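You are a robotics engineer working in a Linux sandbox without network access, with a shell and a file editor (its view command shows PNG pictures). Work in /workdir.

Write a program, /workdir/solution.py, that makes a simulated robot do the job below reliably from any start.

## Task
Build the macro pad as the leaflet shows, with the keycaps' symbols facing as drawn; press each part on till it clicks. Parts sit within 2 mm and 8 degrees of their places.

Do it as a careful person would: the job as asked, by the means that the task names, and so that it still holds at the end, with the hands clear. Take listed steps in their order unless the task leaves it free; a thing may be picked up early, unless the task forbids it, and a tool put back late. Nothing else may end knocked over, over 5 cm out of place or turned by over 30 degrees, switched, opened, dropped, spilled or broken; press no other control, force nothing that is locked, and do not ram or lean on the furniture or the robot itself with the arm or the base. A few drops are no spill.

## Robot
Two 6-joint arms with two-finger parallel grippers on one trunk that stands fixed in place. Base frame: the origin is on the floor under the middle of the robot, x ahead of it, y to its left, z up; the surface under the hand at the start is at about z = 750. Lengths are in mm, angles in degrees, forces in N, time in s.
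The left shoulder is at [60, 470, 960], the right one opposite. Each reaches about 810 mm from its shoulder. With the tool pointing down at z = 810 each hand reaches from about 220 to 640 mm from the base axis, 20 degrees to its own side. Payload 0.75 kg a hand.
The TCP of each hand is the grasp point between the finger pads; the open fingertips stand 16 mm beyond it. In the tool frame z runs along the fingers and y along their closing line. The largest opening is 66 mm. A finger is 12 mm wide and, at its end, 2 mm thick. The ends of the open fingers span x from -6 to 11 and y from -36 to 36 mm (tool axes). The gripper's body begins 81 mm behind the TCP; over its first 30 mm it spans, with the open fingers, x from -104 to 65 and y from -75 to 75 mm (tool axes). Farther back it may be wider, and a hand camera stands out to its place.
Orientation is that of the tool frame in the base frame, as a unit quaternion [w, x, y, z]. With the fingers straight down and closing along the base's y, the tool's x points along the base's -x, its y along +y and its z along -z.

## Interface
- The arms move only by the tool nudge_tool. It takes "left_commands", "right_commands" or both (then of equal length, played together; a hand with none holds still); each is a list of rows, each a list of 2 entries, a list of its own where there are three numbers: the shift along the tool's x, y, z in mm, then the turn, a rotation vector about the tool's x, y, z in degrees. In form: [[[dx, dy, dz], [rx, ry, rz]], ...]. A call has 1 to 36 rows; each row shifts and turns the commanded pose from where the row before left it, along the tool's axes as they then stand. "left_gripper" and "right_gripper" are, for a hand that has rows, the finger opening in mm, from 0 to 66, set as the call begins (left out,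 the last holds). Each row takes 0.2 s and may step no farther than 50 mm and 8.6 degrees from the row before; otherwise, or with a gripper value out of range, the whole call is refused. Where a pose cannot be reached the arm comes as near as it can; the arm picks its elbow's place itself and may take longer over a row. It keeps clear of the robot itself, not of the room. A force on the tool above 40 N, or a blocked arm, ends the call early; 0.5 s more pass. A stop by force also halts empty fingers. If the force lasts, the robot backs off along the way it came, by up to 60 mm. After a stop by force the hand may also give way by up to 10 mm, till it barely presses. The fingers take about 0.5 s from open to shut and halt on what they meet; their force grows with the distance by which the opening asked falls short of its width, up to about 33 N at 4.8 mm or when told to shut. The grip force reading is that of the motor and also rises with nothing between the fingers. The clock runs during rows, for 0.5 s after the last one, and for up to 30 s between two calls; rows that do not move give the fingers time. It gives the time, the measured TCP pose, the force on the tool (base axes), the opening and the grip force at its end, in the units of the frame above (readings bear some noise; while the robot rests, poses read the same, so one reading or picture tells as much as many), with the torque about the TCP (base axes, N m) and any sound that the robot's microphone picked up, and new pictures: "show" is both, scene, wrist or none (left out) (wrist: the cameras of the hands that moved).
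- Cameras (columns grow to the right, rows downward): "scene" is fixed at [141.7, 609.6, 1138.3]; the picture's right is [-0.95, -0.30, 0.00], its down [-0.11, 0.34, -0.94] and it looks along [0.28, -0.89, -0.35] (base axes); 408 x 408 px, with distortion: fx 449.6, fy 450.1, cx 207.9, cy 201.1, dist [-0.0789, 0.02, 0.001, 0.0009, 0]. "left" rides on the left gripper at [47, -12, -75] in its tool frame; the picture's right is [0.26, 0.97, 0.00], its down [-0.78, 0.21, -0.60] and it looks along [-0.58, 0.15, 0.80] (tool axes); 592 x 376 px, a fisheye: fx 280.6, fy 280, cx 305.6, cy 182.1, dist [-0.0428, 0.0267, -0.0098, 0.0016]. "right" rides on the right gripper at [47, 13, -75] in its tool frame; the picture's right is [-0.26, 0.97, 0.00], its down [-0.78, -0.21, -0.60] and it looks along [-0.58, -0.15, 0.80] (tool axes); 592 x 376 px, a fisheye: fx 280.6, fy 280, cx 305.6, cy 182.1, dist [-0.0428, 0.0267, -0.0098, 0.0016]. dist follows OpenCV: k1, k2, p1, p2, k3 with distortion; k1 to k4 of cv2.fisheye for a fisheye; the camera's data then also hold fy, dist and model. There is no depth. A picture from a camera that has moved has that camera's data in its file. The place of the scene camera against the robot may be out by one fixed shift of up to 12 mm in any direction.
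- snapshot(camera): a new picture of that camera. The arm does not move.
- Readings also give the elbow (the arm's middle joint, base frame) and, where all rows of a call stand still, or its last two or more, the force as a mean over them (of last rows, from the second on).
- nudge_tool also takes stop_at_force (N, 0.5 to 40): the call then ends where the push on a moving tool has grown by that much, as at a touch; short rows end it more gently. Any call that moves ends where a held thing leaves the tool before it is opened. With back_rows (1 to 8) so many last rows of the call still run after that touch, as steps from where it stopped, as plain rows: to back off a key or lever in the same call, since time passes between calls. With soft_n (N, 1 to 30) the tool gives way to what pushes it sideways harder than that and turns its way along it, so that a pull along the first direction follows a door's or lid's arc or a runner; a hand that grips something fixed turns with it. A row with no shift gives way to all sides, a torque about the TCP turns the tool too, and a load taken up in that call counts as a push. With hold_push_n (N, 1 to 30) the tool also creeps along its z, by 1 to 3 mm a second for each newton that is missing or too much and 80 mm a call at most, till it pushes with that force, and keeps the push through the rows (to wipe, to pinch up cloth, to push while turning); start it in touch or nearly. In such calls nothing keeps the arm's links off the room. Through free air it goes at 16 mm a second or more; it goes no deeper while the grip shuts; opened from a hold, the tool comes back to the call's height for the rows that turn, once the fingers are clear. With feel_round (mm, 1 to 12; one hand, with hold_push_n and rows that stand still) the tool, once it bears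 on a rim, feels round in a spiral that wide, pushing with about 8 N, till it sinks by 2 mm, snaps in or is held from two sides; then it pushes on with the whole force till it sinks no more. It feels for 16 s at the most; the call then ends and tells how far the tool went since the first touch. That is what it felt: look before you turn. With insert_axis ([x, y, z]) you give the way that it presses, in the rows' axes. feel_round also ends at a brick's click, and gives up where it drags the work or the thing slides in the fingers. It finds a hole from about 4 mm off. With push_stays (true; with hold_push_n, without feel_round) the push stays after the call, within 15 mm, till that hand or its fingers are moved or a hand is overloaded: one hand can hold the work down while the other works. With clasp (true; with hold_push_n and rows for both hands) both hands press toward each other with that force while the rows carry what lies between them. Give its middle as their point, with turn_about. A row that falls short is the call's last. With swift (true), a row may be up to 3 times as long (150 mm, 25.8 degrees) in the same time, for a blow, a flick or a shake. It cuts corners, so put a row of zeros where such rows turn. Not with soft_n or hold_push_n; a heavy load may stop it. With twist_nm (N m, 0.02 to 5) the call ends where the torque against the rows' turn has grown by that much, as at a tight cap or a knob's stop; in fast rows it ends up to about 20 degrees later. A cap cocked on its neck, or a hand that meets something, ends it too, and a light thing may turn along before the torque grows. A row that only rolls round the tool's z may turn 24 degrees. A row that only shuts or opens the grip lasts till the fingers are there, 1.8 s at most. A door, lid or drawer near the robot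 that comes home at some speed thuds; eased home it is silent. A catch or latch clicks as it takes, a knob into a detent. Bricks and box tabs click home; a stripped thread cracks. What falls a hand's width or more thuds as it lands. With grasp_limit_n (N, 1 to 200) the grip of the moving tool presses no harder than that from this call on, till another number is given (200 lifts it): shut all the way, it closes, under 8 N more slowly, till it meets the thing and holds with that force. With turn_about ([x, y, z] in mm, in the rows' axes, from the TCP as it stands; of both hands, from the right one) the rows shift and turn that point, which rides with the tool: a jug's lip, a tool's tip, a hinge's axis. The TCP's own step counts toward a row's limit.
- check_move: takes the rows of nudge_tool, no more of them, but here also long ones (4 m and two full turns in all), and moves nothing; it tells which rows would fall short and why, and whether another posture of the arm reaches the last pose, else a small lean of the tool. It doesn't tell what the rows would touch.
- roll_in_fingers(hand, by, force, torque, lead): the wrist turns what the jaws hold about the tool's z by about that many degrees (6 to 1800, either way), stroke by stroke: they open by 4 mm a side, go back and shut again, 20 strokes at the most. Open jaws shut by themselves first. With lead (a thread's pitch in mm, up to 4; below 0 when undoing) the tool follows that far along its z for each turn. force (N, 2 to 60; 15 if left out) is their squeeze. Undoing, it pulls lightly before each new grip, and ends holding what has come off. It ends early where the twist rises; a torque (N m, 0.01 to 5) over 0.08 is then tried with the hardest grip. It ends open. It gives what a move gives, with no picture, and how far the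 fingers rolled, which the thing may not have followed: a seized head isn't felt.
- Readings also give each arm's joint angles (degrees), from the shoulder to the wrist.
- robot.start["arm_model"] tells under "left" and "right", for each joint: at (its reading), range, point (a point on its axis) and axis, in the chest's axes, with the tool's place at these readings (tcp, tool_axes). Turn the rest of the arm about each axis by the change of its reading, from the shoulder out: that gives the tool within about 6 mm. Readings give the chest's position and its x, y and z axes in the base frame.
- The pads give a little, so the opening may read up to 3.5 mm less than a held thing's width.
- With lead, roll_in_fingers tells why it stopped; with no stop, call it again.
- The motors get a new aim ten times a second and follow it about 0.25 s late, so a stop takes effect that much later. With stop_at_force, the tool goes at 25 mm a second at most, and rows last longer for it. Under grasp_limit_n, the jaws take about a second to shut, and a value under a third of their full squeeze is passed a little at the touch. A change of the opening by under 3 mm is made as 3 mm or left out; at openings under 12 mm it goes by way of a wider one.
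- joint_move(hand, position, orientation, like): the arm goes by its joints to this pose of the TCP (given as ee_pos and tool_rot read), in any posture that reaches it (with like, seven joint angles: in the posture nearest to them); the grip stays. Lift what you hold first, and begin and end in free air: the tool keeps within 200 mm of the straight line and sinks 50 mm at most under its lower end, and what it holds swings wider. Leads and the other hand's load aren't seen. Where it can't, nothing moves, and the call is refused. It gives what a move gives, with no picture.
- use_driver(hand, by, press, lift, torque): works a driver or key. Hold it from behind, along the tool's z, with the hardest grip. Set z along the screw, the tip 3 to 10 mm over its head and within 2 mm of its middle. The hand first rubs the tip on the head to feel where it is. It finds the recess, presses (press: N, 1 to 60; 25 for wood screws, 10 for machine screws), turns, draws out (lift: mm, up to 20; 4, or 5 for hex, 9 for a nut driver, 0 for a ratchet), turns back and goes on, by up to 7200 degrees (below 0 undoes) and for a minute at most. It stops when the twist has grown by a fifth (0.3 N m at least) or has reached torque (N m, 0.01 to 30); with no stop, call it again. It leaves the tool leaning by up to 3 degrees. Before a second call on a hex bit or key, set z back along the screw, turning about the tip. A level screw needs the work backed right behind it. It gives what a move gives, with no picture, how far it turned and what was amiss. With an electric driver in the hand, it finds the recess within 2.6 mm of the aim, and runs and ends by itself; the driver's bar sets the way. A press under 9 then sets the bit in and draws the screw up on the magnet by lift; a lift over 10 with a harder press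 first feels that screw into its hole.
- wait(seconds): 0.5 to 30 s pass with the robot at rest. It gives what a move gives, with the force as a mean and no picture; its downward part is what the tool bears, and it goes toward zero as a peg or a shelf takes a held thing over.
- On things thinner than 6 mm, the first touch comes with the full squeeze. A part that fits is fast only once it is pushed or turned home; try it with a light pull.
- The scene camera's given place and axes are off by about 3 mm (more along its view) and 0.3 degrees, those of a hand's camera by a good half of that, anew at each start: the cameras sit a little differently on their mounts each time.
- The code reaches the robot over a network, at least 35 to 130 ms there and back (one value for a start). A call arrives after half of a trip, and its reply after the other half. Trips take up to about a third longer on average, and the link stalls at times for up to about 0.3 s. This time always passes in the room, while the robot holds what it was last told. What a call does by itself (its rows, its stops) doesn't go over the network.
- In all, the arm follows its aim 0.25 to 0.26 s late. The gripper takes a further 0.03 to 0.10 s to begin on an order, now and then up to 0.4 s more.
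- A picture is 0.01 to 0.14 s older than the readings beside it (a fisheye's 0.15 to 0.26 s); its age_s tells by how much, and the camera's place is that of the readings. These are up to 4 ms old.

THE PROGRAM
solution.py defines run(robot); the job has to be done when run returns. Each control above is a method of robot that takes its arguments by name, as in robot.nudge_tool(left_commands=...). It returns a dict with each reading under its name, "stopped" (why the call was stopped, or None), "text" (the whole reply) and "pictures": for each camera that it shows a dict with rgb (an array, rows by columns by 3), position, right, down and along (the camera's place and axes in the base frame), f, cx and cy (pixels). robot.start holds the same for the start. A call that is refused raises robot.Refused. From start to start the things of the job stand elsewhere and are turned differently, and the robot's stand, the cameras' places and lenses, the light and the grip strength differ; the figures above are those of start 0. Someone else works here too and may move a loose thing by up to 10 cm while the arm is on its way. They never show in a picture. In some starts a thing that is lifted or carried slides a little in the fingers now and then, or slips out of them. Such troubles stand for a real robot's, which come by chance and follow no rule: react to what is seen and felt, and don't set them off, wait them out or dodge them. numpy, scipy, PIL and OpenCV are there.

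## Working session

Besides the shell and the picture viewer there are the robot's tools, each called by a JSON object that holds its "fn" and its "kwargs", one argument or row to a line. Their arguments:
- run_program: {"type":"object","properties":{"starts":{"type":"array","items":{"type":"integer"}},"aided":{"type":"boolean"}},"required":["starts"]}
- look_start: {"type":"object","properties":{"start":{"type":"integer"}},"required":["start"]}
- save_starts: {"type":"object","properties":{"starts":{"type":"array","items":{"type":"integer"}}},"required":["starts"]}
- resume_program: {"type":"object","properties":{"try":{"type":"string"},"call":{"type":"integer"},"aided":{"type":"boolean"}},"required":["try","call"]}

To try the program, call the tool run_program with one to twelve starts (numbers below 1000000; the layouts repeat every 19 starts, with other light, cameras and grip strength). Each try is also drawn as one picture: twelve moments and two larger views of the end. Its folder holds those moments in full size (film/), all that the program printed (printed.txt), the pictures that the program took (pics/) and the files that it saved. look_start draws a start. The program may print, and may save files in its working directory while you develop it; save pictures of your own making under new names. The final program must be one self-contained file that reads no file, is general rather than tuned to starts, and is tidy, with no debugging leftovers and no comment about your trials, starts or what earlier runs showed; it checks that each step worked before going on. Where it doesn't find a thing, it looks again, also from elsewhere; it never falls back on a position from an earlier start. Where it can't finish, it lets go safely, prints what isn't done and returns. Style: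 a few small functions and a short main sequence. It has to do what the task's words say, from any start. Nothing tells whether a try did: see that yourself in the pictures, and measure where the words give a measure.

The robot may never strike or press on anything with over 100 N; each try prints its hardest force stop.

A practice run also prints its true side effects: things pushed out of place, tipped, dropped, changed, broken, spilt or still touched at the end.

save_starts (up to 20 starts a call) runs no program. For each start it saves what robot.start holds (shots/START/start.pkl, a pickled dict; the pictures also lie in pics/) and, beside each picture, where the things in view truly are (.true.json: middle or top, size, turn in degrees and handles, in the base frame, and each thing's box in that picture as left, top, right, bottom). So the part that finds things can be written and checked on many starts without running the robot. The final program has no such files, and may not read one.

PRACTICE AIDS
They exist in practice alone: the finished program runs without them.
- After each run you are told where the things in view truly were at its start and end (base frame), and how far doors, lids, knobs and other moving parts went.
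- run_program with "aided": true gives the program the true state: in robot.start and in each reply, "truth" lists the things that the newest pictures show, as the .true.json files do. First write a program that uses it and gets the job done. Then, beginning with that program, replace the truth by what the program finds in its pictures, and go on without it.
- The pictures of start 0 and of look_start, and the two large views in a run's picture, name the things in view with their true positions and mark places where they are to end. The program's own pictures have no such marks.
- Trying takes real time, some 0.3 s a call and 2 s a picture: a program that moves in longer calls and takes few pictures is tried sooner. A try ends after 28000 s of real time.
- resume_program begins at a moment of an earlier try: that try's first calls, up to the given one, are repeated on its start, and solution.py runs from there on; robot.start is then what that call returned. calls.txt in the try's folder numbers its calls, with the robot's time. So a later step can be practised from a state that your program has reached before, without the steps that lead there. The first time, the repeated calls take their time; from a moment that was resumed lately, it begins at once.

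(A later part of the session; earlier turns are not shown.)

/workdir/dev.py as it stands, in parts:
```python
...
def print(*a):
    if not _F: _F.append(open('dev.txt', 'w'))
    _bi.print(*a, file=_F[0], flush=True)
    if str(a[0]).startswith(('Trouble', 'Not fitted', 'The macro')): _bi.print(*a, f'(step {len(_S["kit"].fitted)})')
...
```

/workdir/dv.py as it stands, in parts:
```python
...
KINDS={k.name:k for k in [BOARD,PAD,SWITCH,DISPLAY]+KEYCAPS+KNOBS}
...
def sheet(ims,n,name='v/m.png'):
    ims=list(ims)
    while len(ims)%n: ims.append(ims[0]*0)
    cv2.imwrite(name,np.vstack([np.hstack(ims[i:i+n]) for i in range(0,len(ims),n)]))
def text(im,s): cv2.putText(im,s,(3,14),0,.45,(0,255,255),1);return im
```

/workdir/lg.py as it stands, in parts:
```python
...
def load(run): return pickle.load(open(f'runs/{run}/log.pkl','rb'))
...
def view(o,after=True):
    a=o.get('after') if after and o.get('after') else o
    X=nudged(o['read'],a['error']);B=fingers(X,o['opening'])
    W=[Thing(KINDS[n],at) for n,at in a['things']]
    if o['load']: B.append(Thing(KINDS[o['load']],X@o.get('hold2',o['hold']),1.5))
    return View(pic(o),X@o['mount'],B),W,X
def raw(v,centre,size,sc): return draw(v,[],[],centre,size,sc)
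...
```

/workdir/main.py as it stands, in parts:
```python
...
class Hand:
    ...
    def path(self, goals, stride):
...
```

```bash
cd /workdir; sed -n 780,1100p main.py
```

```text
    def square_up(self):
        """Turns and shifts all that was found so that, on the whole, the hands are where they read."""
        true, read = np.array([t for hand in self.hands for t in hand.tracks])[..., :3, 3].swapaxes(0, 1)
        a, b = ((p - p.mean(0)) @ [1, 1j, 0] for p in (true, read))
        move = upright(read.mean(0), np.angle(np.vdot(a, b), deg=True)) @ pose(-true.mean(0))
        carry(self.things, move)
        for hand in self.hands:
            hand.tracks = [(move @ true, read) for true, read in hand.tracks]
            hand.error = gap(*hand.tracks[-1])


# ----------------------------------------------------------------------------------- the job

PAST = 1


def tool_for(kind, at, slant):
    """The tool's pose that holds a part at this pose, with the lower corner of the tips past its middle."""
    past = slant[:, 0] * [1, 1, 0]
    return at @ pose(kind.grip * UP + PAST * past / norm(past) - slant @ TIP, slant)


def squared(kit, part):
    """Of the poses in which the part is the same, the one that is turned least against the pad."""
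    turn = yaw_of(inv(kit.pad.at) @ part.at)
    return part.at @ upright(0, (wrapped(turn, part.kind.symmetry) if part.kind.symmetry else 0) - turn)


def grasps(kit, part, spot, shifts=0):
    """Each way to move the part to its seat, as (stretch of the arm, hand, slant)."""
    kind = part.kind
    for hand in kit.hands:
        for slant in [hand.slant()] if kind.symmetry else [hand.slant(32, swing) for swing in (0, 20)]:
            take, put = (tool_for(kind, at, slant) for at in (squared(kit, part), kit.seat(kind, spot)))
            bracket = apply(inv(kit.pad.at) @ take, BRACKET)
            if (np.abs(bracket[:2]) > [75, 95]).any() or bracket[2] > 30:
                yield np.maximum(hand.stretch(take, shifts), hand.stretch(put, shifts)), hand, slant


def pairs(kit):
    """The steps that are left, each with a loose part for it."""
    parts = sorted(kit.loose, key=lambda part: -norm(part.place - kit.pad.place))
    for kind, spot in kit.steps:
        part = next((p for p in parts if p.kind is kind), None)
        if part:
            parts.remove(part)
            yield part, spot


def bring_within_reach(kit):
    """Slides the board no farther than it takes for the arms to reach every part and its seat."""
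    shifts = np.vstack([[0, 0], np.mgrid[-70:-9:5, -90:91:5].reshape(2, -1).T - kit.slid[:2]])
    worst = np.zeros(len(shifts))
    for part, spot in pairs(kit):
        worst = np.maximum(worst, np.min([g[0] for g in grasps(kit, part, spot, shifts)] or [worst], axis=0))
    best = np.argmin(norm(shifts, axis=1) + 10 * (worst - EASY).clip(0))
    if worst[0] > max(worst[best], EASY) + 7:
        slide_board(kit, np.r_[shifts[best], 0])


def straddle_rail(kit, hand):
    """Brings the open fingers round a free stretch of the rail on the hand's side."""
    def room(spot):
        return min([norm(t.place - spot[:3, 3]) - t.kind.shape.radius for t in kit.loose] + [40])

    spot = max((kit.board.at @ pose([x, RAIL_Y * hand.way, 5]) for x in range(-70, 11, 5)), key=room)
    tool = spot @ pose(-DOWN @ TIP, DOWN)
    hand.travel(tool, kit.floor, RAIL_WIDTH + 16)
    kit.look(hand, [kit.board])
    hand.go(shifted(tool, 15 * UP), stride=10)
    hand.settle(TIP, spot[:3, 3], (3, 1, 1.5))


def drag(hands, by):
    """Moves the hands level and together, though they trail their aims. Gives how far they came."""
    def done():
        return ([hand.read()[:3, 3] for hand in hands] - starts) * [1, 1, 0]

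    starts = np.array([hand.read()[:3, 3] for hand in hands])
    # An arm that pushes outward would also bear down, and jam the board on the table.
    play({hand: [hand.beside(4 * (hand.outward() @ by) / norm(by) * UP)] * 2 for hand in hands})
    for _ in range(5):
        count = int(norm(by - done(), axis=1).max() / 4 + .5)
        if count:
            play({hand: [shifted(hand.aim, way * (k + 1) / count) for k in range(count)]
                  for hand, way in zip(hands, by - done())})
    play({hand: [hand.beside(0)] * 2 for hand in hands})
    return done().mean(0)


def slide_board(kit, by):
    """Takes the board by both rails and slides it over the table."""
    try:
        for hand in kit.hands:
            straddle_rail(kit, hand)
        play({hand: [hand.aim] * 3 for hand in kit.hands}, 0, grasp_limit_n=FIRM)
        if any(abs(hand.reading('opening') - RAIL_WIDTH) > 4 for hand in kit.hands):
            raise Trouble('a rail of the board was missed')
        done = drag(kit.hands, by)
        carry(kit.things, pose(done))
        kit.slid += done
    finally:
        play({hand: [hand.aim] * 3 for hand in kit.hands}, RAIL_WIDTH + 16)
        for hand in kit.hands:
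            hand.rise(kit.floor + CLEAR)


def close_in(kit, hand, part, slant, higher):
    """Brings the open fingers round the part."""
    def tool(height):
        return shifted(tool_for(part.kind, squared(kit, part), slant), height * UP)

    hand.go(tool(14), stride=10)
    for _ in range(4):
        kit.look(hand, [part])
        goal, tolerance = apply(tool(higher), TIP), np.array([.35, 1, .8])
        if (np.abs(goal - apply(hand.true(), TIP)) < 1.3 * tolerance).all():
            break
        hand.settle(TIP, goal, tolerance)


def pick(kit, part, spot):
    """Takes the part with the hand that reaches it and its seat best, and gives that hand."""
    kind = part.kind
    stretch, hand, slant = min(grasps(kit, part, spot), key=lambda g: g[0], default=(np.inf, None, None))
    if stretch > FARTHEST:
        raise Trouble(f'the {kind.name} is out of reach')
    kit.visit(hand, tool_for(kind, squared(kit, part), slant), kind.width + 11)
    kit.look(hand, [part])
    higher = 0
    for _ in range(3):
        close_in(kit, hand, part, slant, higher)
        hand.hold = inv(hand.true()) @ squared(kit, part)
        hand.hold[1, 3] = 0
        hand.grip(0, GENTLE)
        wider = hand.reading('opening') - kind.width
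        if abs(wider) < .8:
            kit.loose.remove(part)
            hand.load, hand.lean, hand.clicked = part, slant, False
            return hand
        hand.grip(kind.width + 11)
        higher += np.sign(wider)
    raise Trouble(f'the {kind.name} was not gripped')


def bring_over(kit, hand, at, hover, group):
    """Brings the held part just over that pose, looking at the things of the group on the way."""
    def tool(height):
        axes = at()[:3, :3] @ hand.lean
        return pose(at()[:3, 3] + (height + 2) * UP - axes @ apply(hand.hold, 2 * UP), axes)

    def look():
        if hand.check_hold(kit.look(hand, group)) < FAIR:
            raise Trouble(f'the {hand.load.kind.name} does not lie right in the fingers')

    kit.visit(hand, tool(0))
    look()
    hand.go(tool(hover + 10), stride=10)
    for _ in range(4):
        look()
        foot = apply(hand.hold, 2 * UP)
        goal, tolerance = apply(tool(hover), foot), np.array([.5, .5, 1.2])
        if (np.abs(goal - apply(hand.true(), foot)) < 1.5 * tolerance).all():
            break
        hand.settle(foot, goal, tolerance)


def off_seat(kit, hand, spot):
    """Where the held part is from its seat."""
    return apply(inv(kit.seat(hand.load.kind, spot)) @ hand.true() @ hand.hold, 2 * UP) - 2 * UP


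def engaged(kit, hand, spot):
    """Whether the held part is seen to be in its hole or on its pin."""
    if hand.check_hold(kit.look(hand, kit.built)) < FAIR:
        return False
    *aside, height = off_seat(kit, hand, spot)
    return norm(aside) < 2 and height < hand.load.kind.hover - 3.5


def let_go(hand):
    part, hand.load = hand.load, None
    hand.grip(part.kind.width + 10)


def press_top(kit, hand, spot):
    """Lets go of the part on its seat, and presses on its top with the shut fingers."""
    def top(over):
        return apply(kit.seat(kind, spot), (height + kind.top + over) * UP)

    kind, height = hand.load.kind, max(off_seat(kit, hand, spot)[2], 1)
    let_go(hand)
    for _ in range(3):
        if not hand.clicked:
            hand.rise(top(10)[2] - (hand.true()[:3, :3] @ TIP)[2])
            hand.grip(0)
            kit.look(hand, kit.built)
            hand.settle(TIP, top(1), (1, 1, 1))
            hand.press()


def press_home(kit, hand, spot):
    """Sets the held part on its seat, presses it on till it clicks, and lets go of it."""
    kind = hand.load.kind
    bring_over(kit, hand, lambda: kit.seat(kind, spot), kind.hover, kit.built)
    hand.feel_in()
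    if not hand.clicked and engaged(kit, hand, spot):
        hand.press()
        if not hand.clicked and kind not in KEYCAPS and engaged(kit, hand, spot):
            press_top(kit, hand, spot)
    if not hand.clicked:
        raise Trouble(f'the {kind.name} did not click')
    kit.fitted.append(Thing(kind, kit.seat(kind, spot)))
    kit.steps.pop(0)
    if hand.load:
        let_go(hand)
    hand.rise(kit.floor + CLEAR - 10)


def put_back(kit, hand):
    """Sets the held part down where it was taken."""
    part = hand.load
    tool = pose(part.place, squared(kit, part)[:3, :3] @ hand.lean)
    tool = shifted(tool, part.place - (tool @ hand.hold)[:3, 3])
    kit.visit(hand, tool)
    hand.go(shifted(tool, 12 * UP), stride=10)
    hand.settle(hand.hold[:3, 3], part.place, (1, 1, 1))
    let_go(hand)
    hand.rise(kit.floor + CLEAR - 10)


def do_step(kit):
    kind, spot = kit.steps[0]
    hand = next((h for h in kit.hands if h.load), None)
    if not hand:
        if not any(part.kind is kind for part in kit.loose):
            raise Trouble(f'the {kind.name} was not found')
        bring_within_reach(kit)
        hand = pick(kit, *next(pairs(kit)))
    press_home(kit, hand, spot)


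def recover(kit, failures):
    """Finds everything anew, unless a held part is yet to be tried again. One that keeps failing is set down."""
    for hand in kit.hands:
        if hand.load:
            hand.grip(0, GENTLE)
            if hand.reading('opening') < hand.load.kind.width - 5:
                hand.load = None
        hand.rise(kit.floor + CLEAR - 10)
        if hand.load and failures % 4 == 0:
            put_back(kit, hand)
    if failures % 2 == 0 or not any(hand.load for hand in kit.hands):
        kit.survey()


def persist(kit, action, tries):
    """Does the action, looking round anew after each mishap. Tells whether it got done."""
    for failures in range(tries):
        try:
            if failures:
                recover(kit, failures)
            action(kit)
            return True
        except (Trouble, kit.hands[0].robot.Refused) as trouble:
            print('Trouble:', trouble)
    return False


def slide_back(kit):
    if norm(kit.slid) > 15:
        slide_board(kit, -kit.slid - [4, 0, 0])


def clear_hands(kit):
    for hand in kit.hands:
        if hand.load:
            put_back(kit, hand)
        hand.park(kit.floor)


def run(robot):
    kit = Kit(robot)
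    if persist(kit, Kit.survey, 2):
        while kit.steps and persist(kit, do_step, 6):
            pass
        persist(kit, clear_hands, 2)
        persist(kit, slide_back, 3)
    persist(kit, clear_hands, 2)
    left = ', '.join(kind.name for kind, _ in kit.steps)
    print(f'Not fitted: {left}.' if left else 'The macro pad is built.')
```

```bash
cd /workdir; cat stray.py; echo ------; cat dev.py; echo -----; cat lg.py dv.py
```

```text
from lg import *
WHITE, BLACK, RED, CREAM = (30, .08, 2.2), (30, .1, .45), (5, .68, 1.2), (38, .2, 1.6)
P = dict(bg=4., cls=7., sv=.6, band=1., w=.5, top=6, free=(3,3,2.5,6,6,8))
def pieces(kind):
    if kind is SWITCH:
        return [(np.vstack([circle(3.6,0,8),circle(3.6,3.3,8)]),1),(np.vstack([box(12.6,12.6,3.3),box(14,14,7.9)]),1),(kind.shape.solid,1),(box(6.4,6.4,14.6),2),(np.vstack([circle(4,14.6,8),circle(4,18,8)]),2)], CREAM, RED, (0,32,60,73,105,118,138)
    if kind in KEYCAPS:
        L=kind.shape.lines;out=[];cur=[]
        for a,b in L:
            cur.append(a)
            if np.allclose(b,cur[0]): out.append((np.array(cur),2));cur=[]
        h,s,v=kind.colour
        return [(kind.shape.solid,1)]+out,(h,s,v*.8),BLACK if kind.name[:3] in('yel','whi') else WHITE,(0,105,180)
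def unlike(rgb, colour, spread):
    hue, saturation, value = cv2.split(cv2.cvtColor(rgb + 1e-3, cv2.COLOR_RGB2HSV))
    h, s, v = colour
    return (wrapped(hue - h) * s / 6) ** 2 + ((saturation - s) / .16) ** 2 + (np.log(value / v) / spread) ** 2
def grey(view, board, near):
    points = apply(board.at, np.mgrid[-100:101:4, -230:231:4, 0:1].reshape(3, -1).T)
    points = points[view.shows(points, view.blockers+P['W'])]
    points = points[np.argsort(norm(points-near,axis=1))[:200]]
    uv = view.project(points).round().astype(int)
    return np.median(view.rgb[uv[:, 1], uv[:, 0]], axis=0)
def gains(view, kind, board, covers, near):
    pcs, body, mark, _ = pieces(kind)
    rgb = cv2.GaussianBlur(view.rgb, (0,0), .5) / grey(view,board,near)
    hue, sat, val = cv2.split(cv2.cvtColor(rgb, cv2.COLOR_RGB2HSV))
    mat = np.minimum((sat/.07)**2 + (np.log(val)/np.where(val>1,.2,.45))**2, P['bg'])
    g = np.dstack([mat - np.minimum(unlike(rgb, c, P['sv']), P['cls']) for c in (body, mark)]).astype(np.float32)
    for t in covers:
        if t.kind not in (PAD, BOARD):
            pts = apply(t.at, t.kind.shape.solid)
            if t.kind.name == 'finger': continue
            cv2.fillConvexPoly(g, cv2.convexHull(view.project(pts).round().astype(np.int32)), (0,0))
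    return np.dstack([g, -P['band']*g[...,0].clip(0)])
def sketch(view, pcs, at, corner, size):
    labels = np.zeros((size,size), np.uint8)
    facing = (view.at[:3,3] - apply(at, 9*UP)) @ at[:3,2] > 0
    for points, label in pcs[::1 if facing else -1]:
        uv = ((view.project(apply(at, points)) - corner) * 16).astype(np.int32)
        cv2.fillPoly(labels, [cv2.convexHull(uv) if np.ptp(points[:,2]) else uv], label, shift=4)
    inside=(labels>0).astype(np.uint8)
    return np.dstack([labels==1, labels==2, cv2.dilate(inside,np.ones((7,7)))-cv2.dilate(inside,np.ones((3,3)))]).astype(np.float32)
def slide(view, g, pcs, mid, radius, at, reach):
    c = apply(at, mid); uv = view.project(c); J = view.project(c + np.eye(3)[:2]) - uv
    scale = np.abs(np.linalg.det(J))**.5; scale = view.focal[0]/norm(c-view.at[:3,3])
    half, r = int(radius*scale)+5, int(reach*scale)
    corner = uv.round() - half
    T = sketch(view, pcs, at, corner, 2*half+1)
    x,y = (corner - r).astype(int)+300; n=2*(half+r)+1
    S = cv2.matchTemplate(g[y:y+n,x:x+n], T, cv2.TM_CCORR)
    _, s, _, loc = cv2.minMaxLoc(S)
    return s/(radius*scale)**2/6, shifted(at, np.r_[np.linalg.solve(J.T, np.subtract(loc, r)), 0])
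def locate(view, kind, place, floor, board, covers, reach=12, dbg=False):
    pcs, body, mark, tilts = pieces(kind); allp = np.vstack([p for p,_ in pcs]); mid = kind.top/2*UP; radius = norm(allp-mid,axis=1).max()
    g = np.pad(gains(view, kind, board, covers, place), [(300,300),(300,300),(0,0)])
    H=[]
    for tilt in tilts:
        for yaw in range(0,360,20):
            R = rot(yaw*UP) @ rot([0,tilt,0]); at = pose(np.r_[(place - R@mid)[:2], floor - (allp@R.T)[:,2].min()], R)
            H.append(slide(view,g,pcs,mid,radius,at,reach)+(tilt,))
    H.sort(key=lambda h:-h[0])
    extra=[Kind('p',Shape([p])) for p,_ in pcs if np.ptp(p[:,2]) and p is not kind.shape.solid]
    out=[]
    for s,at,tilt in H[:P['top']]:
        group=[Thing(k,at) for k in [kind]+extra]
        view.moved=1
        q,mv=view.align(group,covers,pose(apply(at,mid)),P['free'])
        s2=slide(view,g,pcs,mid,radius,mv@at,0)[0]
        out.append((s2+P['w']*q,s,s2,q,tilt,mv@at,moved(group,mv)))
    out.sort(key=lambda h:-h[0])
    return out,g[300:-300,300:-300]
def tilt_of(at): return np.degrees(np.arccos(np.clip(at[2,2],-1,1)))
def samples(self, things, covers):
    found = [np.zeros((0, 6))]
    for thing in things:
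        edges = apply(thing.at, thing.kind.shape.edges(apply(inv(thing.at), self.at[:3, 3])))
        pixels = norm(np.diff(self.project(edges), axis=1)[:, 0], axis=1)
        counts = np.maximum(pixels // 2.5, pixels > 1.2).clip(0, 150).astype(int)
        which = np.repeat(np.arange(len(edges)), counts)
        share = (np.arange(len(which)) - (counts.cumsum() - counts)[which] + .5) / counts[which]
        along = edges[which, 1] - edges[which, 0]
        points = edges[which, 0] + along * share[:, None]
        shown = self.shows(points, [Thing(t.kind, t.at, -.4) if t.at is thing.at else t for t in things + covers])
        found.append(np.c_[points, along / norm(along, axis=1, keepdims=True)][shown])
    return np.hsplit(np.vstack(found), 2)
View.samples=samples
import main
def moved(things, move):
    new = {id(t.at): move @ t.at for t in things}
    return [Thing(t.kind, new[id(t.at)]) for t in things]
main.moved=moved
if __name__=='__main__':
    D=pickle.load(open('drops.pkl','rb'));ims=[];t0=time.time()
    for o in D:
        if o['tag'].split()[0]!=sys.argv[1] or sys.argv[2] not in o['tag']: continue
        v,W,X=view(o);kind=KINDS[o['tag'].split(' ',1)[1]];t=o['t']
        fl=W[0].place[2]-PAD_HEIGHT;z=t['centre'][2];floor=fl+(17.8 if z>778 else -8 if z<760 else 0)
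        P['W']=W[:1];out,g=locate(v,kind,o['c'],floor,W[-1],v.blockers+W[:-1]);b=out[0];at=b[5]
        bad=abs(tilt_of(at)-t['tilt'])>12
        print(o['id'],kind.name[:6],t['tilt'],t['yaw'],'->',round(tilt_of(at)),round(wrapped(yaw_of(at)-90)),(apply(at,kind.top/2*UP)-o['c']).round(1),'|',' '.join(f'{h[4]}:{h[1]:.2f}/{h[2]:.2f}/{h[3]:.2f}' for h in out[:4]),'BAD'*int(bad))
        ims.append(text(draw(v,b[6],v.blockers+W[:-1],o['c'],37,2),f"{o['id']} t{t['tilt']} {tilt_of(at):.0f}"))
        vv=View(dict(pic(o),rgb=(np.dstack([g[...,1],g[...,0],g[...,0]])*18+128).clip(0,254)),v.at);ims.append(draw(vv,[],[],o['c'],37,2))
    print(time.time()-t0);sheet(ims[:64],8)
------


# ================================================================= DEV APPENDIX
import pickle as _pk, time as _tm, os as _os, builtins as _bi, random as _rd, traceback as _tb
np.set_printoptions(suppress=True, precision=2, linewidth=220)
cv2.setNumThreads(1)
_LOG = []; _F = []
def print(*a):
    if not _F: _F.append(open('dev.txt', 'w'))
    _bi.print(*a, file=_F[0], flush=True)
    if str(a[0]).startswith(('Trouble', 'Not fitted', 'The macro')): _bi.print(*a, f'(step {len(_S["kit"].fitted)})')
def _near(reply, p, name=None):
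    T = [t for t in reply.get('truth') or [] if name is None or name in t['name']]
    if not T: return ''
    t = min(T, key=lambda t: norm(np.array(t['centre']) - p))
    return f"{t['name']} {t['centre']} yaw {t['yaw']} tilt {t['tilt']}"
def _wrap(owner, name, after=None, before=None):
    f = getattr(owner, name) if not isinstance(owner, dict) else owner[name]
    def g(*a, **k):
        if before: before(*a, **k)
        r = f(*a, **k)
        if after: after(r, *a, **k)
        return r
    if isinstance(owner, dict): owner[name] = g
    else: setattr(owner, name, g)
_S = dict(fit=0, shifts=0, calls=0)
def _fit(r, *a, **k): _S['fit'] = r[0]; _S.setdefault('fits', []).append(round(float(r[0]), 2))
_wrap(View, 'fit', _fit)
def _photo(v, h):
    v.hand = h; _S['fits'] = []
    pic = dict(h.reply['pictures'][h.side]); pic['rgb'] = cv2.imencode('.png', pic['rgb'])[1]
    _LOG.append(dict(h=h.side, n=_S['calls'], pic=pic, read=h.read(), error=h.error.copy(), mount=h.mount, opening=h.reading('opening'),
                     load=h.load and h.load.kind.name, hold=None if h.hold is None else h.hold.copy(), clock=h.reply['clock'], truth=h.reply.get('truth'),
                     things=[(t.kind.name, t.at.copy()) for t in _S['kit'].things], fitted=len(_S['kit'].fitted)))
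_wrap(Hand, 'photograph', _photo)
_wrap(Kit, '__init__', lambda r, k, robot: _S.update(kit=k))
_wrap(Hand, 'calibrate', lambda r, h, p: print('  mount', h.side, round(h.mount_match, 2)))
_look0 = Kit.look
def _look(kit, h, group):
    try: return _look0(kit, h, group)
    finally:
        _LOG[-1]['after'] = dict(error=h.error.copy(), things=[(t.kind.name, t.at.copy()) for t in kit.things])
        print(f'  look#{len(_LOG)-1} c{_S["calls"]} t={h.reply["clock"]:.0f}', _S['fits'], 'err', h.error.round(1), group[0].kind.name, group[0].place.round(1), round(yaw_of(group[0].at), 1), 'tip', (apply(h.true(), TIP) - group[0].place).round(1) if not h.load else '')
Kit.look = _look
def _rel(h): return gap(inv(_S['kit'].seat(*_S['kit'].steps[0])) @ h.true() @ h.hold @ pose(2 * UP)).round(1) - [0, 0, 2, 0, 0, 0]
def _hold(q, h, v):
    _LOG[-1]['hold2'] = h.hold.copy(); P = h.true() @ h.hold
    print('     hold', round(q, 2), _rel(h), 'tip', apply(inv(h.hold), TIP).round(1), 'open', h.reading('opening'), 'tool', gap(h.true(), _S['kit'].pad.at @ pose(axes=h.lean))[3:].round(1), _near(h.reply, P[:3, 3] + 8 * UP))
_wrap(Hand, 'check_hold', _hold)
_wrap(Hand, 'shift', lambda *a, **k: _S.update(shifts=_S['shifts'] + 1))
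_wrap(Hand, 'settle', lambda r, h, p, g, t: print('     settle', _S['shifts'], (g - apply(h.true(), p)).round(2), 'lag', gap(h.aim, h.read())[:3].round(1)), lambda *a: _S.update(shifts=0))
def _sight(r, k, v):
    _LOG[-1]['after'] = dict(error=v.hand.error.copy(), things=[(t.kind.name, t.at.copy()) for t in k.things])
    print(f'  sight#{len(_LOG)-1} c{_S["calls"]}', v.hand.side, _S['fits'], 'board', k.board is not None, 'seen', len(r), 'missing before', len(k.missing()), v.hand.error.round(1))
_wrap(Kit, 'sight', _sight)
def _survey(r, k):
    print('SURVEY', [(t.kind.name[:7], *t.place[:2].round().astype(int).tolist(), round(yaw_of(t.at))) for t in [k.pad, k.board] + k.loose], 'floor', round(k.floor, 1), [h.error.round(1) for h in k.hands], 'MISSING', [x.name for x in k.missing()])
_wrap(Kit, 'survey', _survey)
_play0 = play
def play(plans, opening=None, **k):
    _S['calls'] += 1; h = list(plans)[0]; t0 = h.reply['clock']
    reply = _play0(plans, opening, **k)
    for l in reply['text'].split('\n'):
        if not l.startswith(('left_', 'right_', 'clock', 'chest', 'left joints', 'right joints', 'stops so far')) and l.strip() and '.png' not in l: print('   TEXT', l[:200])
    if ('hold_push_n' in k or 'stop_at_force' in k) and h.load:
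        print('  PUSH', f'c{_S["calls"]}', h.load.kind.name, round(k['stop_at_force']) if 'stop_at_force' in k else 'feel', _rel(h), h.reading('contact_force'), h.reading('opening'), 'dt', round(reply['clock'] - t0, 1), 'clicked', h.clicked)
    elif 'stop_at_force' in k: print('  TOP', f'c{_S["calls"]}', round(k['stop_at_force']), (apply(h.true(), TIP) - apply(_S['kit'].seat(*_S['kit'].steps[0]), _S['kit'].steps[0][0].top * UP)).round(1), h.reading('contact_force'), 'clicked', h.clicked)
    if len(plans) > 1: print('  BOTH', [(h.reading('ee_pos'), h.reading('contact_force'), h.reading('opening')) for h in plans])
    return reply
_grip0 = Hand.grip
def _grip(h, opening, force=FIRM):
    z = h.read()[:3, 3]
    _grip0(h, opening, GENTLE if force != FIRM else FIRM)
    if opening == 0 and h.reading('opening') > 1 and not h.load: print('  GRIP', h.side, h.reading('opening'), h.reading('finger_force'), 'moved', (h.read()[:3, 3] - z).round(1), _S.get('par'), 'tip', apply(inv(h.hold), TIP).round(2), _near(h.reply, (h.true() @ h.hold)[:3, 3] + 8 * UP))
    elif opening == 0 and h.load: print('  SQUEEZE', h.reading('opening'), h.reading('finger_force'))
Hand.grip = _grip
def _relax(r, h):
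    _S['calls'] += 1; print('  RELAX', gap(h.read(), h.aim).round(1), h.reading('contact_force'), h.reply['stopped'])
_wrap(Hand, 'relax', _relax)
def _before_pick(kit, part, spot):
    _vary(part)
    print('=====', len(kit.fitted), part.kind.name, np.round(spot, 1), f'c{_S["calls"]}', sorted((round(float(g[0])), g[1].side) for g in grasps(kit, part, spot)))
_wrap(globals(), 'pick', None, _before_pick)
_wrap(globals(), 'put_back', None, lambda *a: print('PUT BACK'))
_wrap(globals(), 'slide_board', lambda r, kit, by: print('SLID', kit.slid), lambda kit, by: print('SLIDE', by))
def _start(): return int(_os.getcwd().split('start')[-1])
def _vary(part): pass
def _setup(): pass
_run = run
def run(robot):
    t = _tm.process_time(); _setup()
    try: _run(robot)
    except Exception: print(_tb.format_exc()); raise
    finally:
        _pk.dump(_LOG, open('log.pkl', 'wb')); print('cpu', round(_tm.process_time() - t))
-----
from dv import *
import sys
def load(run): return pickle.load(open(f'runs/{run}/log.pkl','rb'))
def pic(o): p=dict(o['pic']);p['rgb']=cv2.imdecode(p['rgb'],1) if p['rgb'].ndim<3 else p['rgb'];return p
def view(o,after=True):
    a=o.get('after') if after and o.get('after') else o
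    X=nudged(o['read'],a['error']);B=fingers(X,o['opening'])
    W=[Thing(KINDS[n],at) for n,at in a['things']]
    if o['load']: B.append(Thing(KINDS[o['load']],X@o.get('hold2',o['hold']),1.5))
    return View(pic(o),X@o['mount'],B),W,X
def raw(v,centre,size,sc): return draw(v,[],[],centre,size,sc)
if __name__=='__main__':
    L=load(sys.argv[1]);mode=sys.argv[2];ims=[]
    for i in map(int,sys.argv[3:]):
        v,W,X=view(L[i]);held=v.blockers[4:]
        if mode=='full': ims.append(text(draw(v,W+held,v.blockers[:4],sc=1.2),str(i)))
        elif mode=='raw': ims.append(text(draw(v,[],[],sc=1.2),str(i)))
        elif mode=='tip': ims.append(text(draw(v,W+held,v.blockers[:4],apply(X,[3,0,16]),55,3),str(i)))
        elif mode=='tipraw': ims.append(text(draw(v,[],[],apply(X,[3,0,16]),55,3),str(i)))
    sheet(ims,min(len(ims),2 if mode in('full','raw') else 4))
from main import *
import pickle,time,glob
np.set_printoptions(suppress=True, precision=2, linewidth=200)
cv2.setNumThreads(1)
KINDS={k.name:k for k in [BOARD,PAD,SWITCH,DISPLAY]+KEYCAPS+KNOBS}
def fingers(X,op): return [Thing(k,X@pose([0,w*op/2,0]),.5) for w,k in FINGERS]
def world(d):
    W=[Thing(BOARD,pose([375,-90,758])),Thing(PAD,pose([395,-90,775.8]))]+[Thing(SWITCH,pose([435-60*(i//4),125.3-35*(i%4),759])) for i in range(8)]
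    for k,v in dict(orange=[447,-203],white=[387,-203],blue=[327,-203],teal=[447,-252],purple=[387,-252],yellow=[327,-252],red=[387,-301],green=[447,-301]).items(): W.append(Thing(KINDS[k+' keycap'],pose(v+[758])))
    W+=[Thing(KNOBS[0],pose([310.2,59.7,758])),Thing(KNOBS[1],pose([310.2,114.8,758])),Thing(DISPLAY,pose([297,-70,758]))]
    carry(W,pose(d));return W
def draw(v,things,covers,centre=None,size=40,sc=2):
    im=(255*((v.rgb[:,:,::-1]-1)/255.)**.7).astype(np.uint8);o=np.zeros(2)
    if centre is not None:
        c=v.project(np.array(centre)).round().astype(int);o=c-size;im=cv2.copyMakeBorder(im,300,300,300,300,0)[o[1]+300:o[1]+300+2*size,o[0]+300:o[0]+300+2*size]
    im=cv2.resize(im,None,fx=sc,fy=sc,interpolation=cv2.INTER_CUBIC)
    for u in v.project(v.samples(list(things),list(covers))[0]):
        cv2.circle(im,tuple(np.round(((u-o+.5)*sc-.5)*16).astype(int).tolist()),10,(0,255,0),-1,cv2.LINE_AA,4)
    return im[::-1,::-1].copy()
def sheet(ims,n,name='v/m.png'):
    ims=list(ims)
    while len(ims)%n: ims.append(ims[0]*0)
    cv2.imwrite(name,np.vstack([np.hstack(ims[i:i+n]) for i in range(0,len(ims),n)]))
def text(im,s): cv2.putText(im,s,(3,14),0,.45,(0,255,255),1);return im
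```

```bash
cd /workdir; cp main.py main_v5.py; python - <<'E'
from lg import *
D=pickle.load(open('drops.pkl','rb'))
import collections
print(collections.Counter((o['tag'].split()[0], o['tag'].split()[-1]) for o in D))
print(D[0].keys())
for o in D:
    if o['tag'].startswith('over') and 'keycap' in o['tag']: print(o['id'],o['tag'],o['t']['centre'],o['t']['tilt'],o['t']['yaw'],(view(o)[0].at[:3,3]-o['c']).round())
for tag in ('low','turned','high'):
    o=[o for o in D if o['tag'].startswith(tag)][0];print(tag,(view(o)[0].at[:3,3]-o['c']).round())
S=[o for o in D if o['tag']=='survey']
print(len(S), [ (o['id']) for o in S][:40])
ims=[text(raw(view(o)[0],None,0,1),str(o['id'])) for o in S[:6]]
sheet(ims,3)
E
cat data.py
```

```text
Counter({('survey', 'survey'): 60, ('high', 'switch'): 31, ('over', 'switch'): 31, ('turned', 'switch'): 31, ('low', 'switch'): 31, ('high', 'keycap'): 21, ('over', 'keycap'): 21, ('turned', 'keycap'): 21, ('low', 'keycap'): 21})
dict_keys(['h', 'n', 'pic', 'read', 'error', 'mount', 'opening', 'load', 'hold', 'clock', 'truth', 'things', 'fitted', 'after', 'tag', 'c', 't', 'ok', 'id'])
0:15 over blue keycap [336.0, -226.0, 764.0] 0 -36.0 [ 10.   8. 173.]
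0:23 over teal keycap [419.0, -196.0, 764.0] 180 -87.0 [ 10.   3. 174.]
11:16 over teal keycap [409.0, -210.0, 764.0] 0 -105.0 [ 10.   3. 178.]
11:23 over blue keycap [332.0, -178.0, 764.0] 0 -88.0 [ 15.   4. 178.]
16:23 over purple keycap [339.0, -81.0, 764.0] 0 -11.0 [ 10.  -0. 164.]
16:30 over red keycap [413.0, -65.0, 764.0] 0 -67.0 [ 11.   5. 176.]
18:23 over orange keycap [374.0, -66.0, 782.0] 180 -81.0 [ 14.   3. 161.]
18:32 over green keycap [396.0, -237.0, 764.0] 180 93.0 [ 13.   5. 178.]
19:15 over green keycap [446.0, -292.0, 764.0] 180 126.0 [ 13.   6. 176.]
19:22 over blue keycap [347.0, -149.0, 782.0] 0 -71.0 [ 15.   7. 160.]
25:18 over blue keycap [330.0, -229.0, 764.0] 0 -56.0 [ 14.   5. 177.]
25:26 over teal keycap [356.0, -224.0, 767.0] 110 -2.0 [ 13.   2. 168.]
26:25 over red keycap [404.0, -96.0, 764.0] 0 -79.0 [ 13.   4. 181.]
26:33 over purple keycap [364.0, -142.0, 764.0] 180 52.0 [ 11.   6. 174.]
27:27 over teal keycap [454.0, -184.0, 764.0] 0 -55.0 [ 13.   6. 177.]
27:34 over purple keycap [359.0, -155.0, 764.0] 0 -59.0 [ 13.   3. 179.]
6:18 over yellow keycap [352.0, -257.0, 764.0] 180 119.0 [ 16.   3. 176.]
6:26 over red keycap [368.0, -286.0, 764.0] 180 32.0 [ 14.   4. 175.]
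7:12 over purple keycap [365.0, -119.0, 764.0] 0 -51.0 [ 14.   5. 176.]
7:21 over yellow keycap [346.0, -136.0, 764.0] 180 104.0 [ 12.   3. 176.]
8:18 over red keycap [394.0, -180.0, 764.0] 180 97.0 [ 11.   3. 177.]
low [ 84. -11.  66.]
turned [ 80. -12. 114.]
high [ 25.  57. 214.]
60 ['0:49', '0:50', '0:51', '0:52', '0:53', '0:54', '11:52', '11:53', '11:54', '11:55', '11:56', '11:57', '18:59', '18:60', '18:61', '18:62', '18:63', '18:64', '19:49', '19:50', '19:51', '19:52', '19:53', '19:54', '25:50', '25:51', '25:52', '25:53', '25:54', '25:55', '26:57', '26:58', '26:59', '26:60', '26:61', '26:62', '27:60', '27:61', '27:62', '27:63']
# ---- data collection: parts are let fall on purpose, then photographed
def _truth_place(kit, hand, kind, near, seen):
    T = hand.reply.get('truth') or []
    offs = [p.place[:2] - t['centre'][:2] for t in T for p in kit.loose if p.kind.name.split()[0] in t['name'] and t['tilt'] < 3 and norm(p.place[:2] - t['centre'][:2]) < 14]
    if offs: _S['off'] = np.median(offs, 0)
    off = np.r_[_S.get('off', np.zeros(2)), kit.floor - 758]
    word = kind.name.split()[0]
    C = [(t['centre'] + off, t) for t in T if word in t['name'] or (kind is DISPLAY and 'isplay' in t['name'])]
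    C = [(c, t) for c, t in C if all(norm((c - p.place)[:2]) > 5 or t['tilt'] > 5 for p in kit.loose if p.kind is kind) and all(norm(c - s) > 4 for s in seen)]
    return min(C, key=lambda c: norm((c[0] - near)[:2]), default=(None, None))
def _shoot(kit, hand, tag, c=None, t=None):
    view = hand.photograph()
    ok = kit.register(hand, view, kit.built + kit.loose, 1.5)
    _LOG[-1]['after'] = dict(error=hand.error.copy(), things=[(t_.kind.name, t_.at.copy()) for t_ in kit.things])
    _LOG[-1].update(tag=tag, c=c, t=t, ok=ok)
    print('  shot', len(_LOG) - 1, tag, _S['fits'], c, t, 'lag', gap(hand.aim, hand.read()).round(0), 'roll', round(hand.roll(hand.read())), hand.reading('joint angles'))
def _run(robot):
    rd = _rd.Random(_start()); kit = Kit(robot); kit.survey(); seen = []
    kinds = [[DISPLAY], KNOBS[:1], KNOBS[1:], [DISPLAY]][_start() % 4] + rd.sample(KEYCAPS, 2) + [SWITCH] * 3
    for kind in kinds:
        try:
            part = rd.choice([p for p in kit.loose if p.kind is kind]); spot = rd.choice([s for k, s in STEPS if k is kind])
            if min([g[0] for g in grasps(kit, part, spot)] + [999]) > FARTHEST: spot = (-50, 0)
            hand = pick(kit, part, spot)
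            share = rd.uniform(0, .55); place = part.place + share * (kit.seat(kind, spot)[:3, 3] - part.place) + [rd.uniform(-20, 20), 0, 0]; place[2] = kit.floor + CLEAR
            tool = hand.drawn_in(pose(place, hand.slant(rd.uniform(-10, 40), rd.uniform(-40, 20))), EASY)
            hand.travel(tool, kit.floor); near = apply(hand.true(), TIP)
            hand.load = None; hand.grip(50)
            hand.travel(hand.drawn_in(pose(place + 45 * UP, hand.slant()), EASY), kit.floor); _shoot(kit, hand, 'high ' + kind.name)
            c, t = _truth_place(kit, hand, kind, near, seen); print('DROP', kind.name, near.round(), c, t)
            if c is None: continue
            _LOG[-1].update(c=c, t=t); seen.append(c)
            hand = min(kit.hands, key=lambda h: h.stretch(pose(c, h.slant())))
            kit.visit(hand, hand.drawn_in(pose(c + 20 * UP, hand.slant()), EASY), 40); _shoot(kit, hand, 'over ' + kind.name, c, t)
            tools = [pose(c + 45 * UP, hand.slant(rd.choice([-38, -38, -20, 0]), rd.uniform(-180, 180))) for _ in range(60)]
            tools = [x for x in tools if hand.stretch(x) < EASY and abs(hand.roll(x)) < 165]
            if tools:
                hand.travel(tools[0], kit.floor); _shoot(kit, hand, 'turned ' + kind.name, c, t)
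                hand.go(shifted(tools[0], -12 * UP), stride=10); _shoot(kit, hand, 'low ' + kind.name, c, t)
                hand.rise(kit.floor + CLEAR)
        except (Trouble, robot.Refused) as e:
            print('Trouble:', e)
            for h in kit.hands: h.load = None; h.rise(kit.floor + CLEAR)
    for hand in kit.hands:
        for x, y in PART_VIEWS[0]:
            kit.visit(hand, hand.drawn_in(pose(apply(kit.pad.at, [x, y * hand.way, 115]), hand.slant()), EASY), 55); _shoot(kit, hand, 'survey')
```

View /workdir/v/m.png

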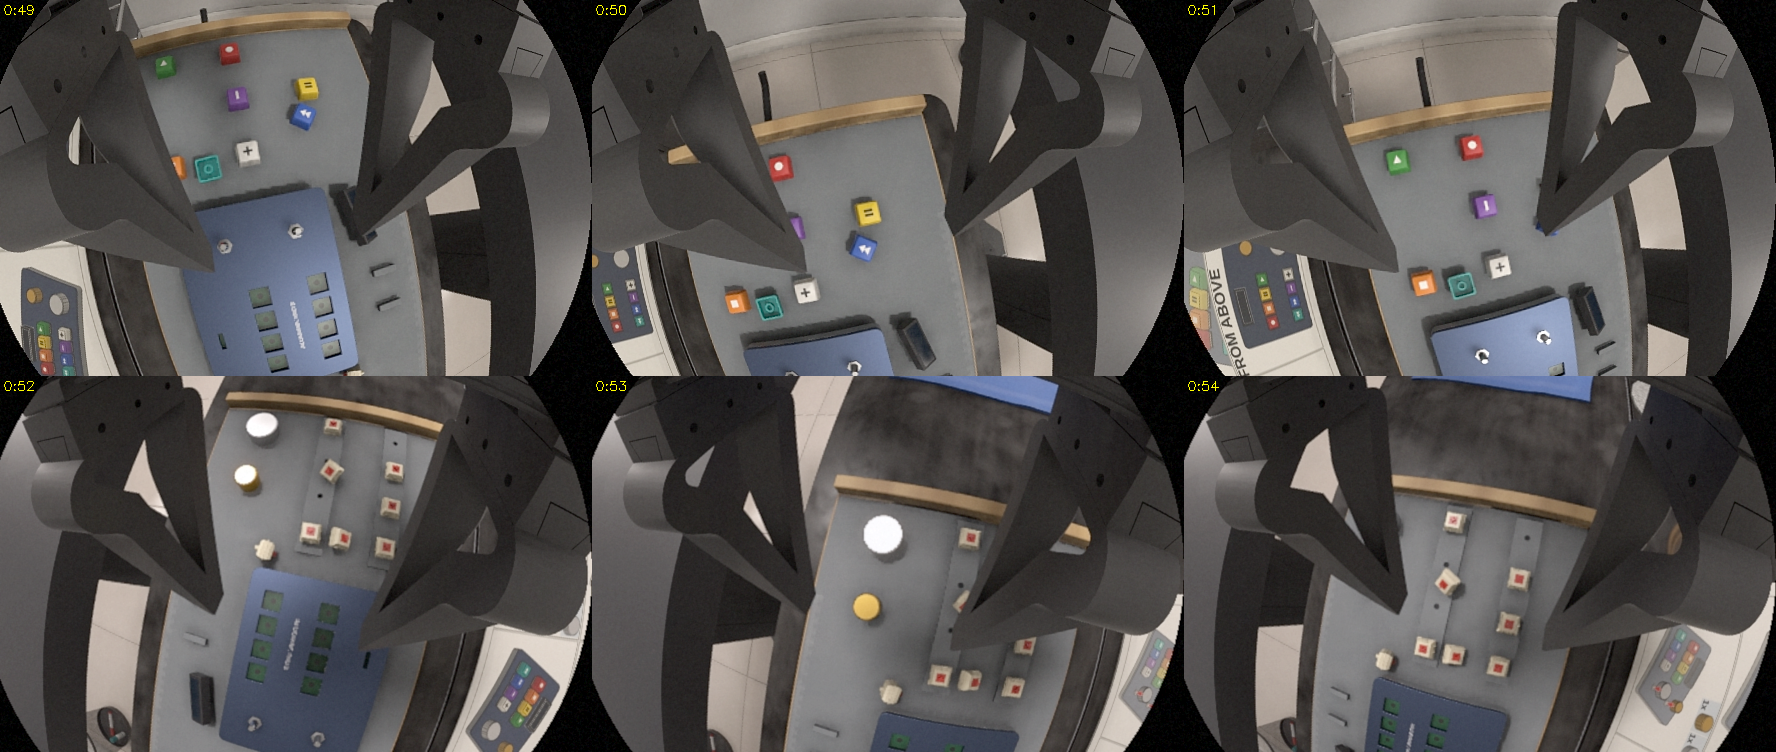

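```bash
cd /workdir; python stray.py over keycap
```

```text
0:15 blue k 0 -36.0 -> 1 -35 [-0.4 -0.3 -1.6] | 0:0.83/0.90/1.00 0:0.74/0.90/1.00 180:0.73/0.87/0.82 0:0.78/0.79/0.83 
0:23 teal k 180 -87.0 -> 179 -177 [-0.   0.3  4.4] | 180:1.10/1.10/1.00 180:1.10/1.10/1.00 180:1.13/1.09/1.00 180:1.13/1.09/1.00 
11:16 teal k 0 -105.0 -> 3 -104 [ 1.8 -0.  -2.2] | 0:0.73/0.90/0.92 0:0.85/0.90/0.92 0:0.80/0.84/0.81 0:0.71/0.81/0.75 
11:23 blue k 0 -88.0 -> 3 -87 [ 1.8 -0.5 -1.1] | 0:0.70/0.92/1.00 0:0.89/0.91/0.98 0:0.80/0.82/0.79 0:0.71/0.83/0.75 
16:23 purple 0 -11.0 -> 3 170 [ 1.6 -0.1 -2.6] | 0:0.94/1.00/0.82 0:0.94/1.00/0.82 105:0.75/0.78/0.71 105:0.77/0.76/0.71 
16:30 red ke 0 -67.0 -> 2 -157 [ 1.3 -0.5 -1.3] | 0:0.84/0.90/1.00 0:0.84/0.90/1.00 0:0.86/0.90/1.00 0:0.86/0.90/1.00 
18:23 orange 180 -81.0 -> 179 -82 [-0.4 -1.3 -3.6] | 180:1.05/1.05/0.94 180:1.05/1.05/0.94 180:1.08/0.93/1.00 180:1.08/0.93/1.00 
18:32 green  180 93.0 -> 177 92 [-2.8 -2.2 -4.5] | 180:1.17/1.16/0.91 180:1.17/1.16/0.91 180:1.13/1.12/0.91 180:1.13/1.12/0.91 
19:15 green  180 126.0 -> 178 -145 [ 1.1 -1.4 -3.5] | 180:1.11/1.13/0.86 180:1.11/1.13/0.86 180:1.14/1.14/0.84 180:1.14/1.14/0.84 
19:22 blue k 0 -71.0 -> 2 -72 [-0.8  0.6 -0. ] | 0:0.82/0.83/0.98 180:0.78/0.82/0.73 180:0.78/0.82/0.73 180:0.79/0.82/0.66 
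25:18 blue k 0 -56.0 -> 3 -57 [-2.9  1.2 -1.3] | 0:0.74/0.81/0.97 180:0.69/0.83/0.70 180:0.69/0.83/0.70 0:0.70/0.74/0.77 
25:26 teal k 110 -2.0 -> 105 5 [-2.8  0.7 -0.3] | 105:0.62/0.64/0.80 105:0.67/0.65/0.61 105:0.63/0.65/0.53 105:0.61/0.64/0.53 
26:25 red ke 0 -79.0 -> 3 10 [-1.6  0.1 -0.7] | 0:0.78/0.84/1.00 0:0.78/0.84/1.00 0:0.75/0.83/1.00 0:0.75/0.83/1.00 
26:33 purple 180 52.0 -> 178 -128 [-2.6 -0.2  4.5] | 180:1.19/1.13/1.00 180:1.19/1.13/1.00 180:1.10/1.17/0.66 180:1.10/1.17/0.66 
27:27 teal k 0 -55.0 -> 3 -55 [-2.  -0.7 -2.2] | 0:0.83/0.91/1.00 0:0.69/0.91/0.98 0:0.77/0.83/0.79 0:0.70/0.77/0.77 
27:34 purple 0 -59.0 -> 2 119 [-1.9 -0.2 -1.4] | 0:0.83/0.96/0.92 0:0.83/0.96/0.92 0:0.85/0.96/0.91 0:0.85/0.96/0.91 
6:18 yellow 180 119.0 -> 177 116 [-1.9 -0.4 -2.7] | 180:1.18/1.14/0.86 180:1.18/1.14/0.86 180:1.22/1.14/0.64 180:1.22/1.14/0.64 
6:26 red ke 180 32.0 -> 177 -59 [-1.8 -0.1 -2. ] | 180:1.02/1.04/0.91 180:1.02/1.04/0.91 180:1.06/1.03/0.91 180:1.06/1.03/0.91 
7:12 purple 0 -51.0 -> 2 -52 [-3.6  0.8 -1.5] | 0:0.98/1.01/0.83 0:0.98/1.01/0.83 180:0.79/0.89/0.70 180:0.79/0.89/0.70 
7:21 yellow 180 104.0 -> 178 13 [-3.7  0.8  5.5] | 180:1.17/1.13/1.00 180:1.17/1.13/1.00 180:1.13/1.15/0.50 180:1.13/1.15/0.50 
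8:18 red ke 180 97.0 -> 178 7 [-2.8  0.2  5.4] | 180:1.10/1.03/1.00 180:1.10/1.03/1.00 180:1.01/1.09/0.61 180:1.01/1.09/0.61 
4.169649362564087
```

View /workdir/v/m.png

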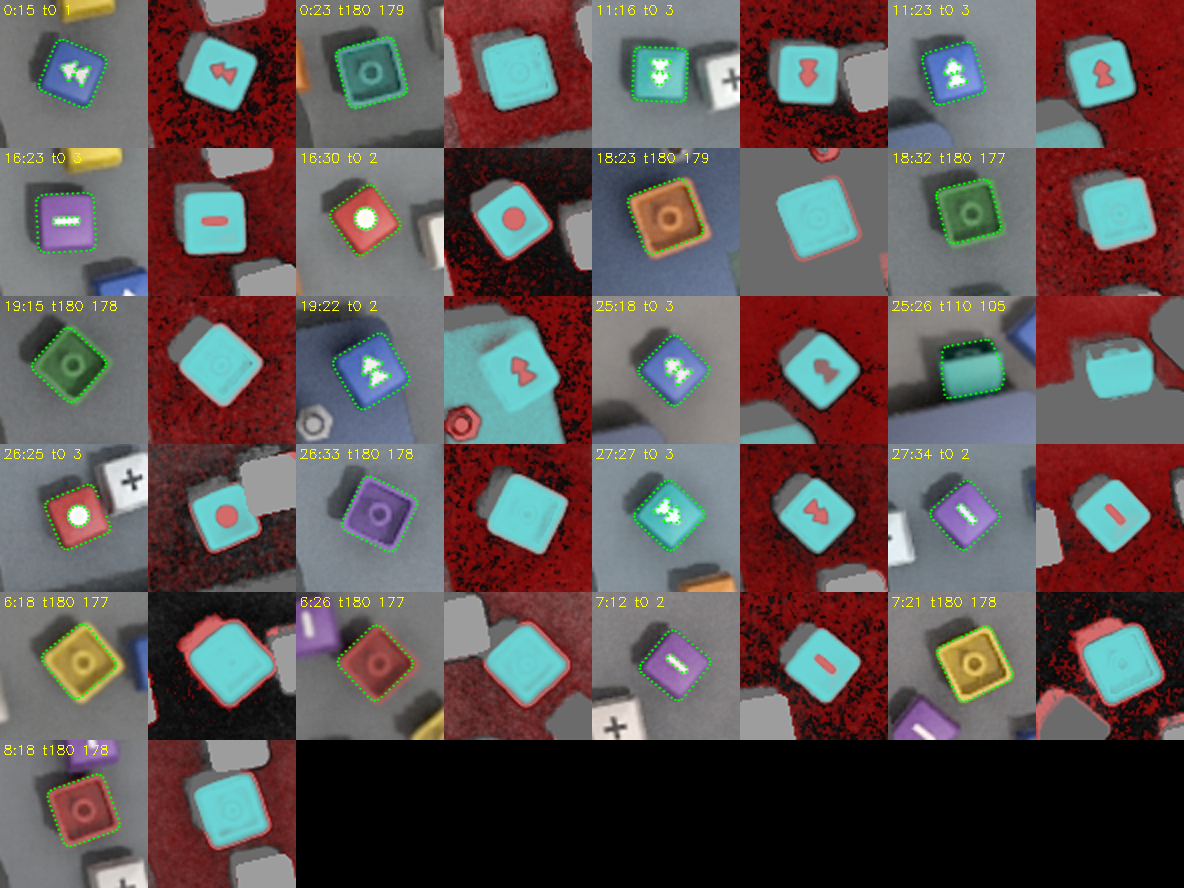

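```bash
cd /workdir; ls runs | tail -30 | tr '\n' ' '; python - <<'E'
from lg import *
import os
ims=[]
for run in sorted(glob.glob('runs/035*')):
    L=load(os.path.basename(run))
    first=[o for o in L if o.get('tag','').startswith('high') and ('knob' in o['tag'] or 'display' in o['tag'])]
    if not first: continue
    kind=KINDS[first[0]['tag'][5:]]
    print(run,kind.name)
    i=[k for k,o in enumerate(L) if o is first[0]][0]
    ims.append(text(raw(view(L[i])[0],None,0,1)[:, 100:492].copy(),run[-7:]+' '+kind.name))
sheet(ims,4)
E
```

```text
028_start43 028_start44 028_start45 028_start46 028_start50 028_start53 028_start54 028_start56 029_start45 030_start45 031_start45 032_start25 032_start32 032_start35 032_start39 033_start25 034_start25 035_start0 035_start11 035_start16 035_start18 035_start19 035_start25 035_start26 035_start27 035_start37 035_start6 035_start7 035_start8 036_start0 runs/035_start0 display
runs/035_start11 display
runs/035_start19 display
runs/035_start25 small knob
runs/035_start26 large knob
runs/035_start27 display
runs/035_start6 large knob
runs/035_start8 display
```

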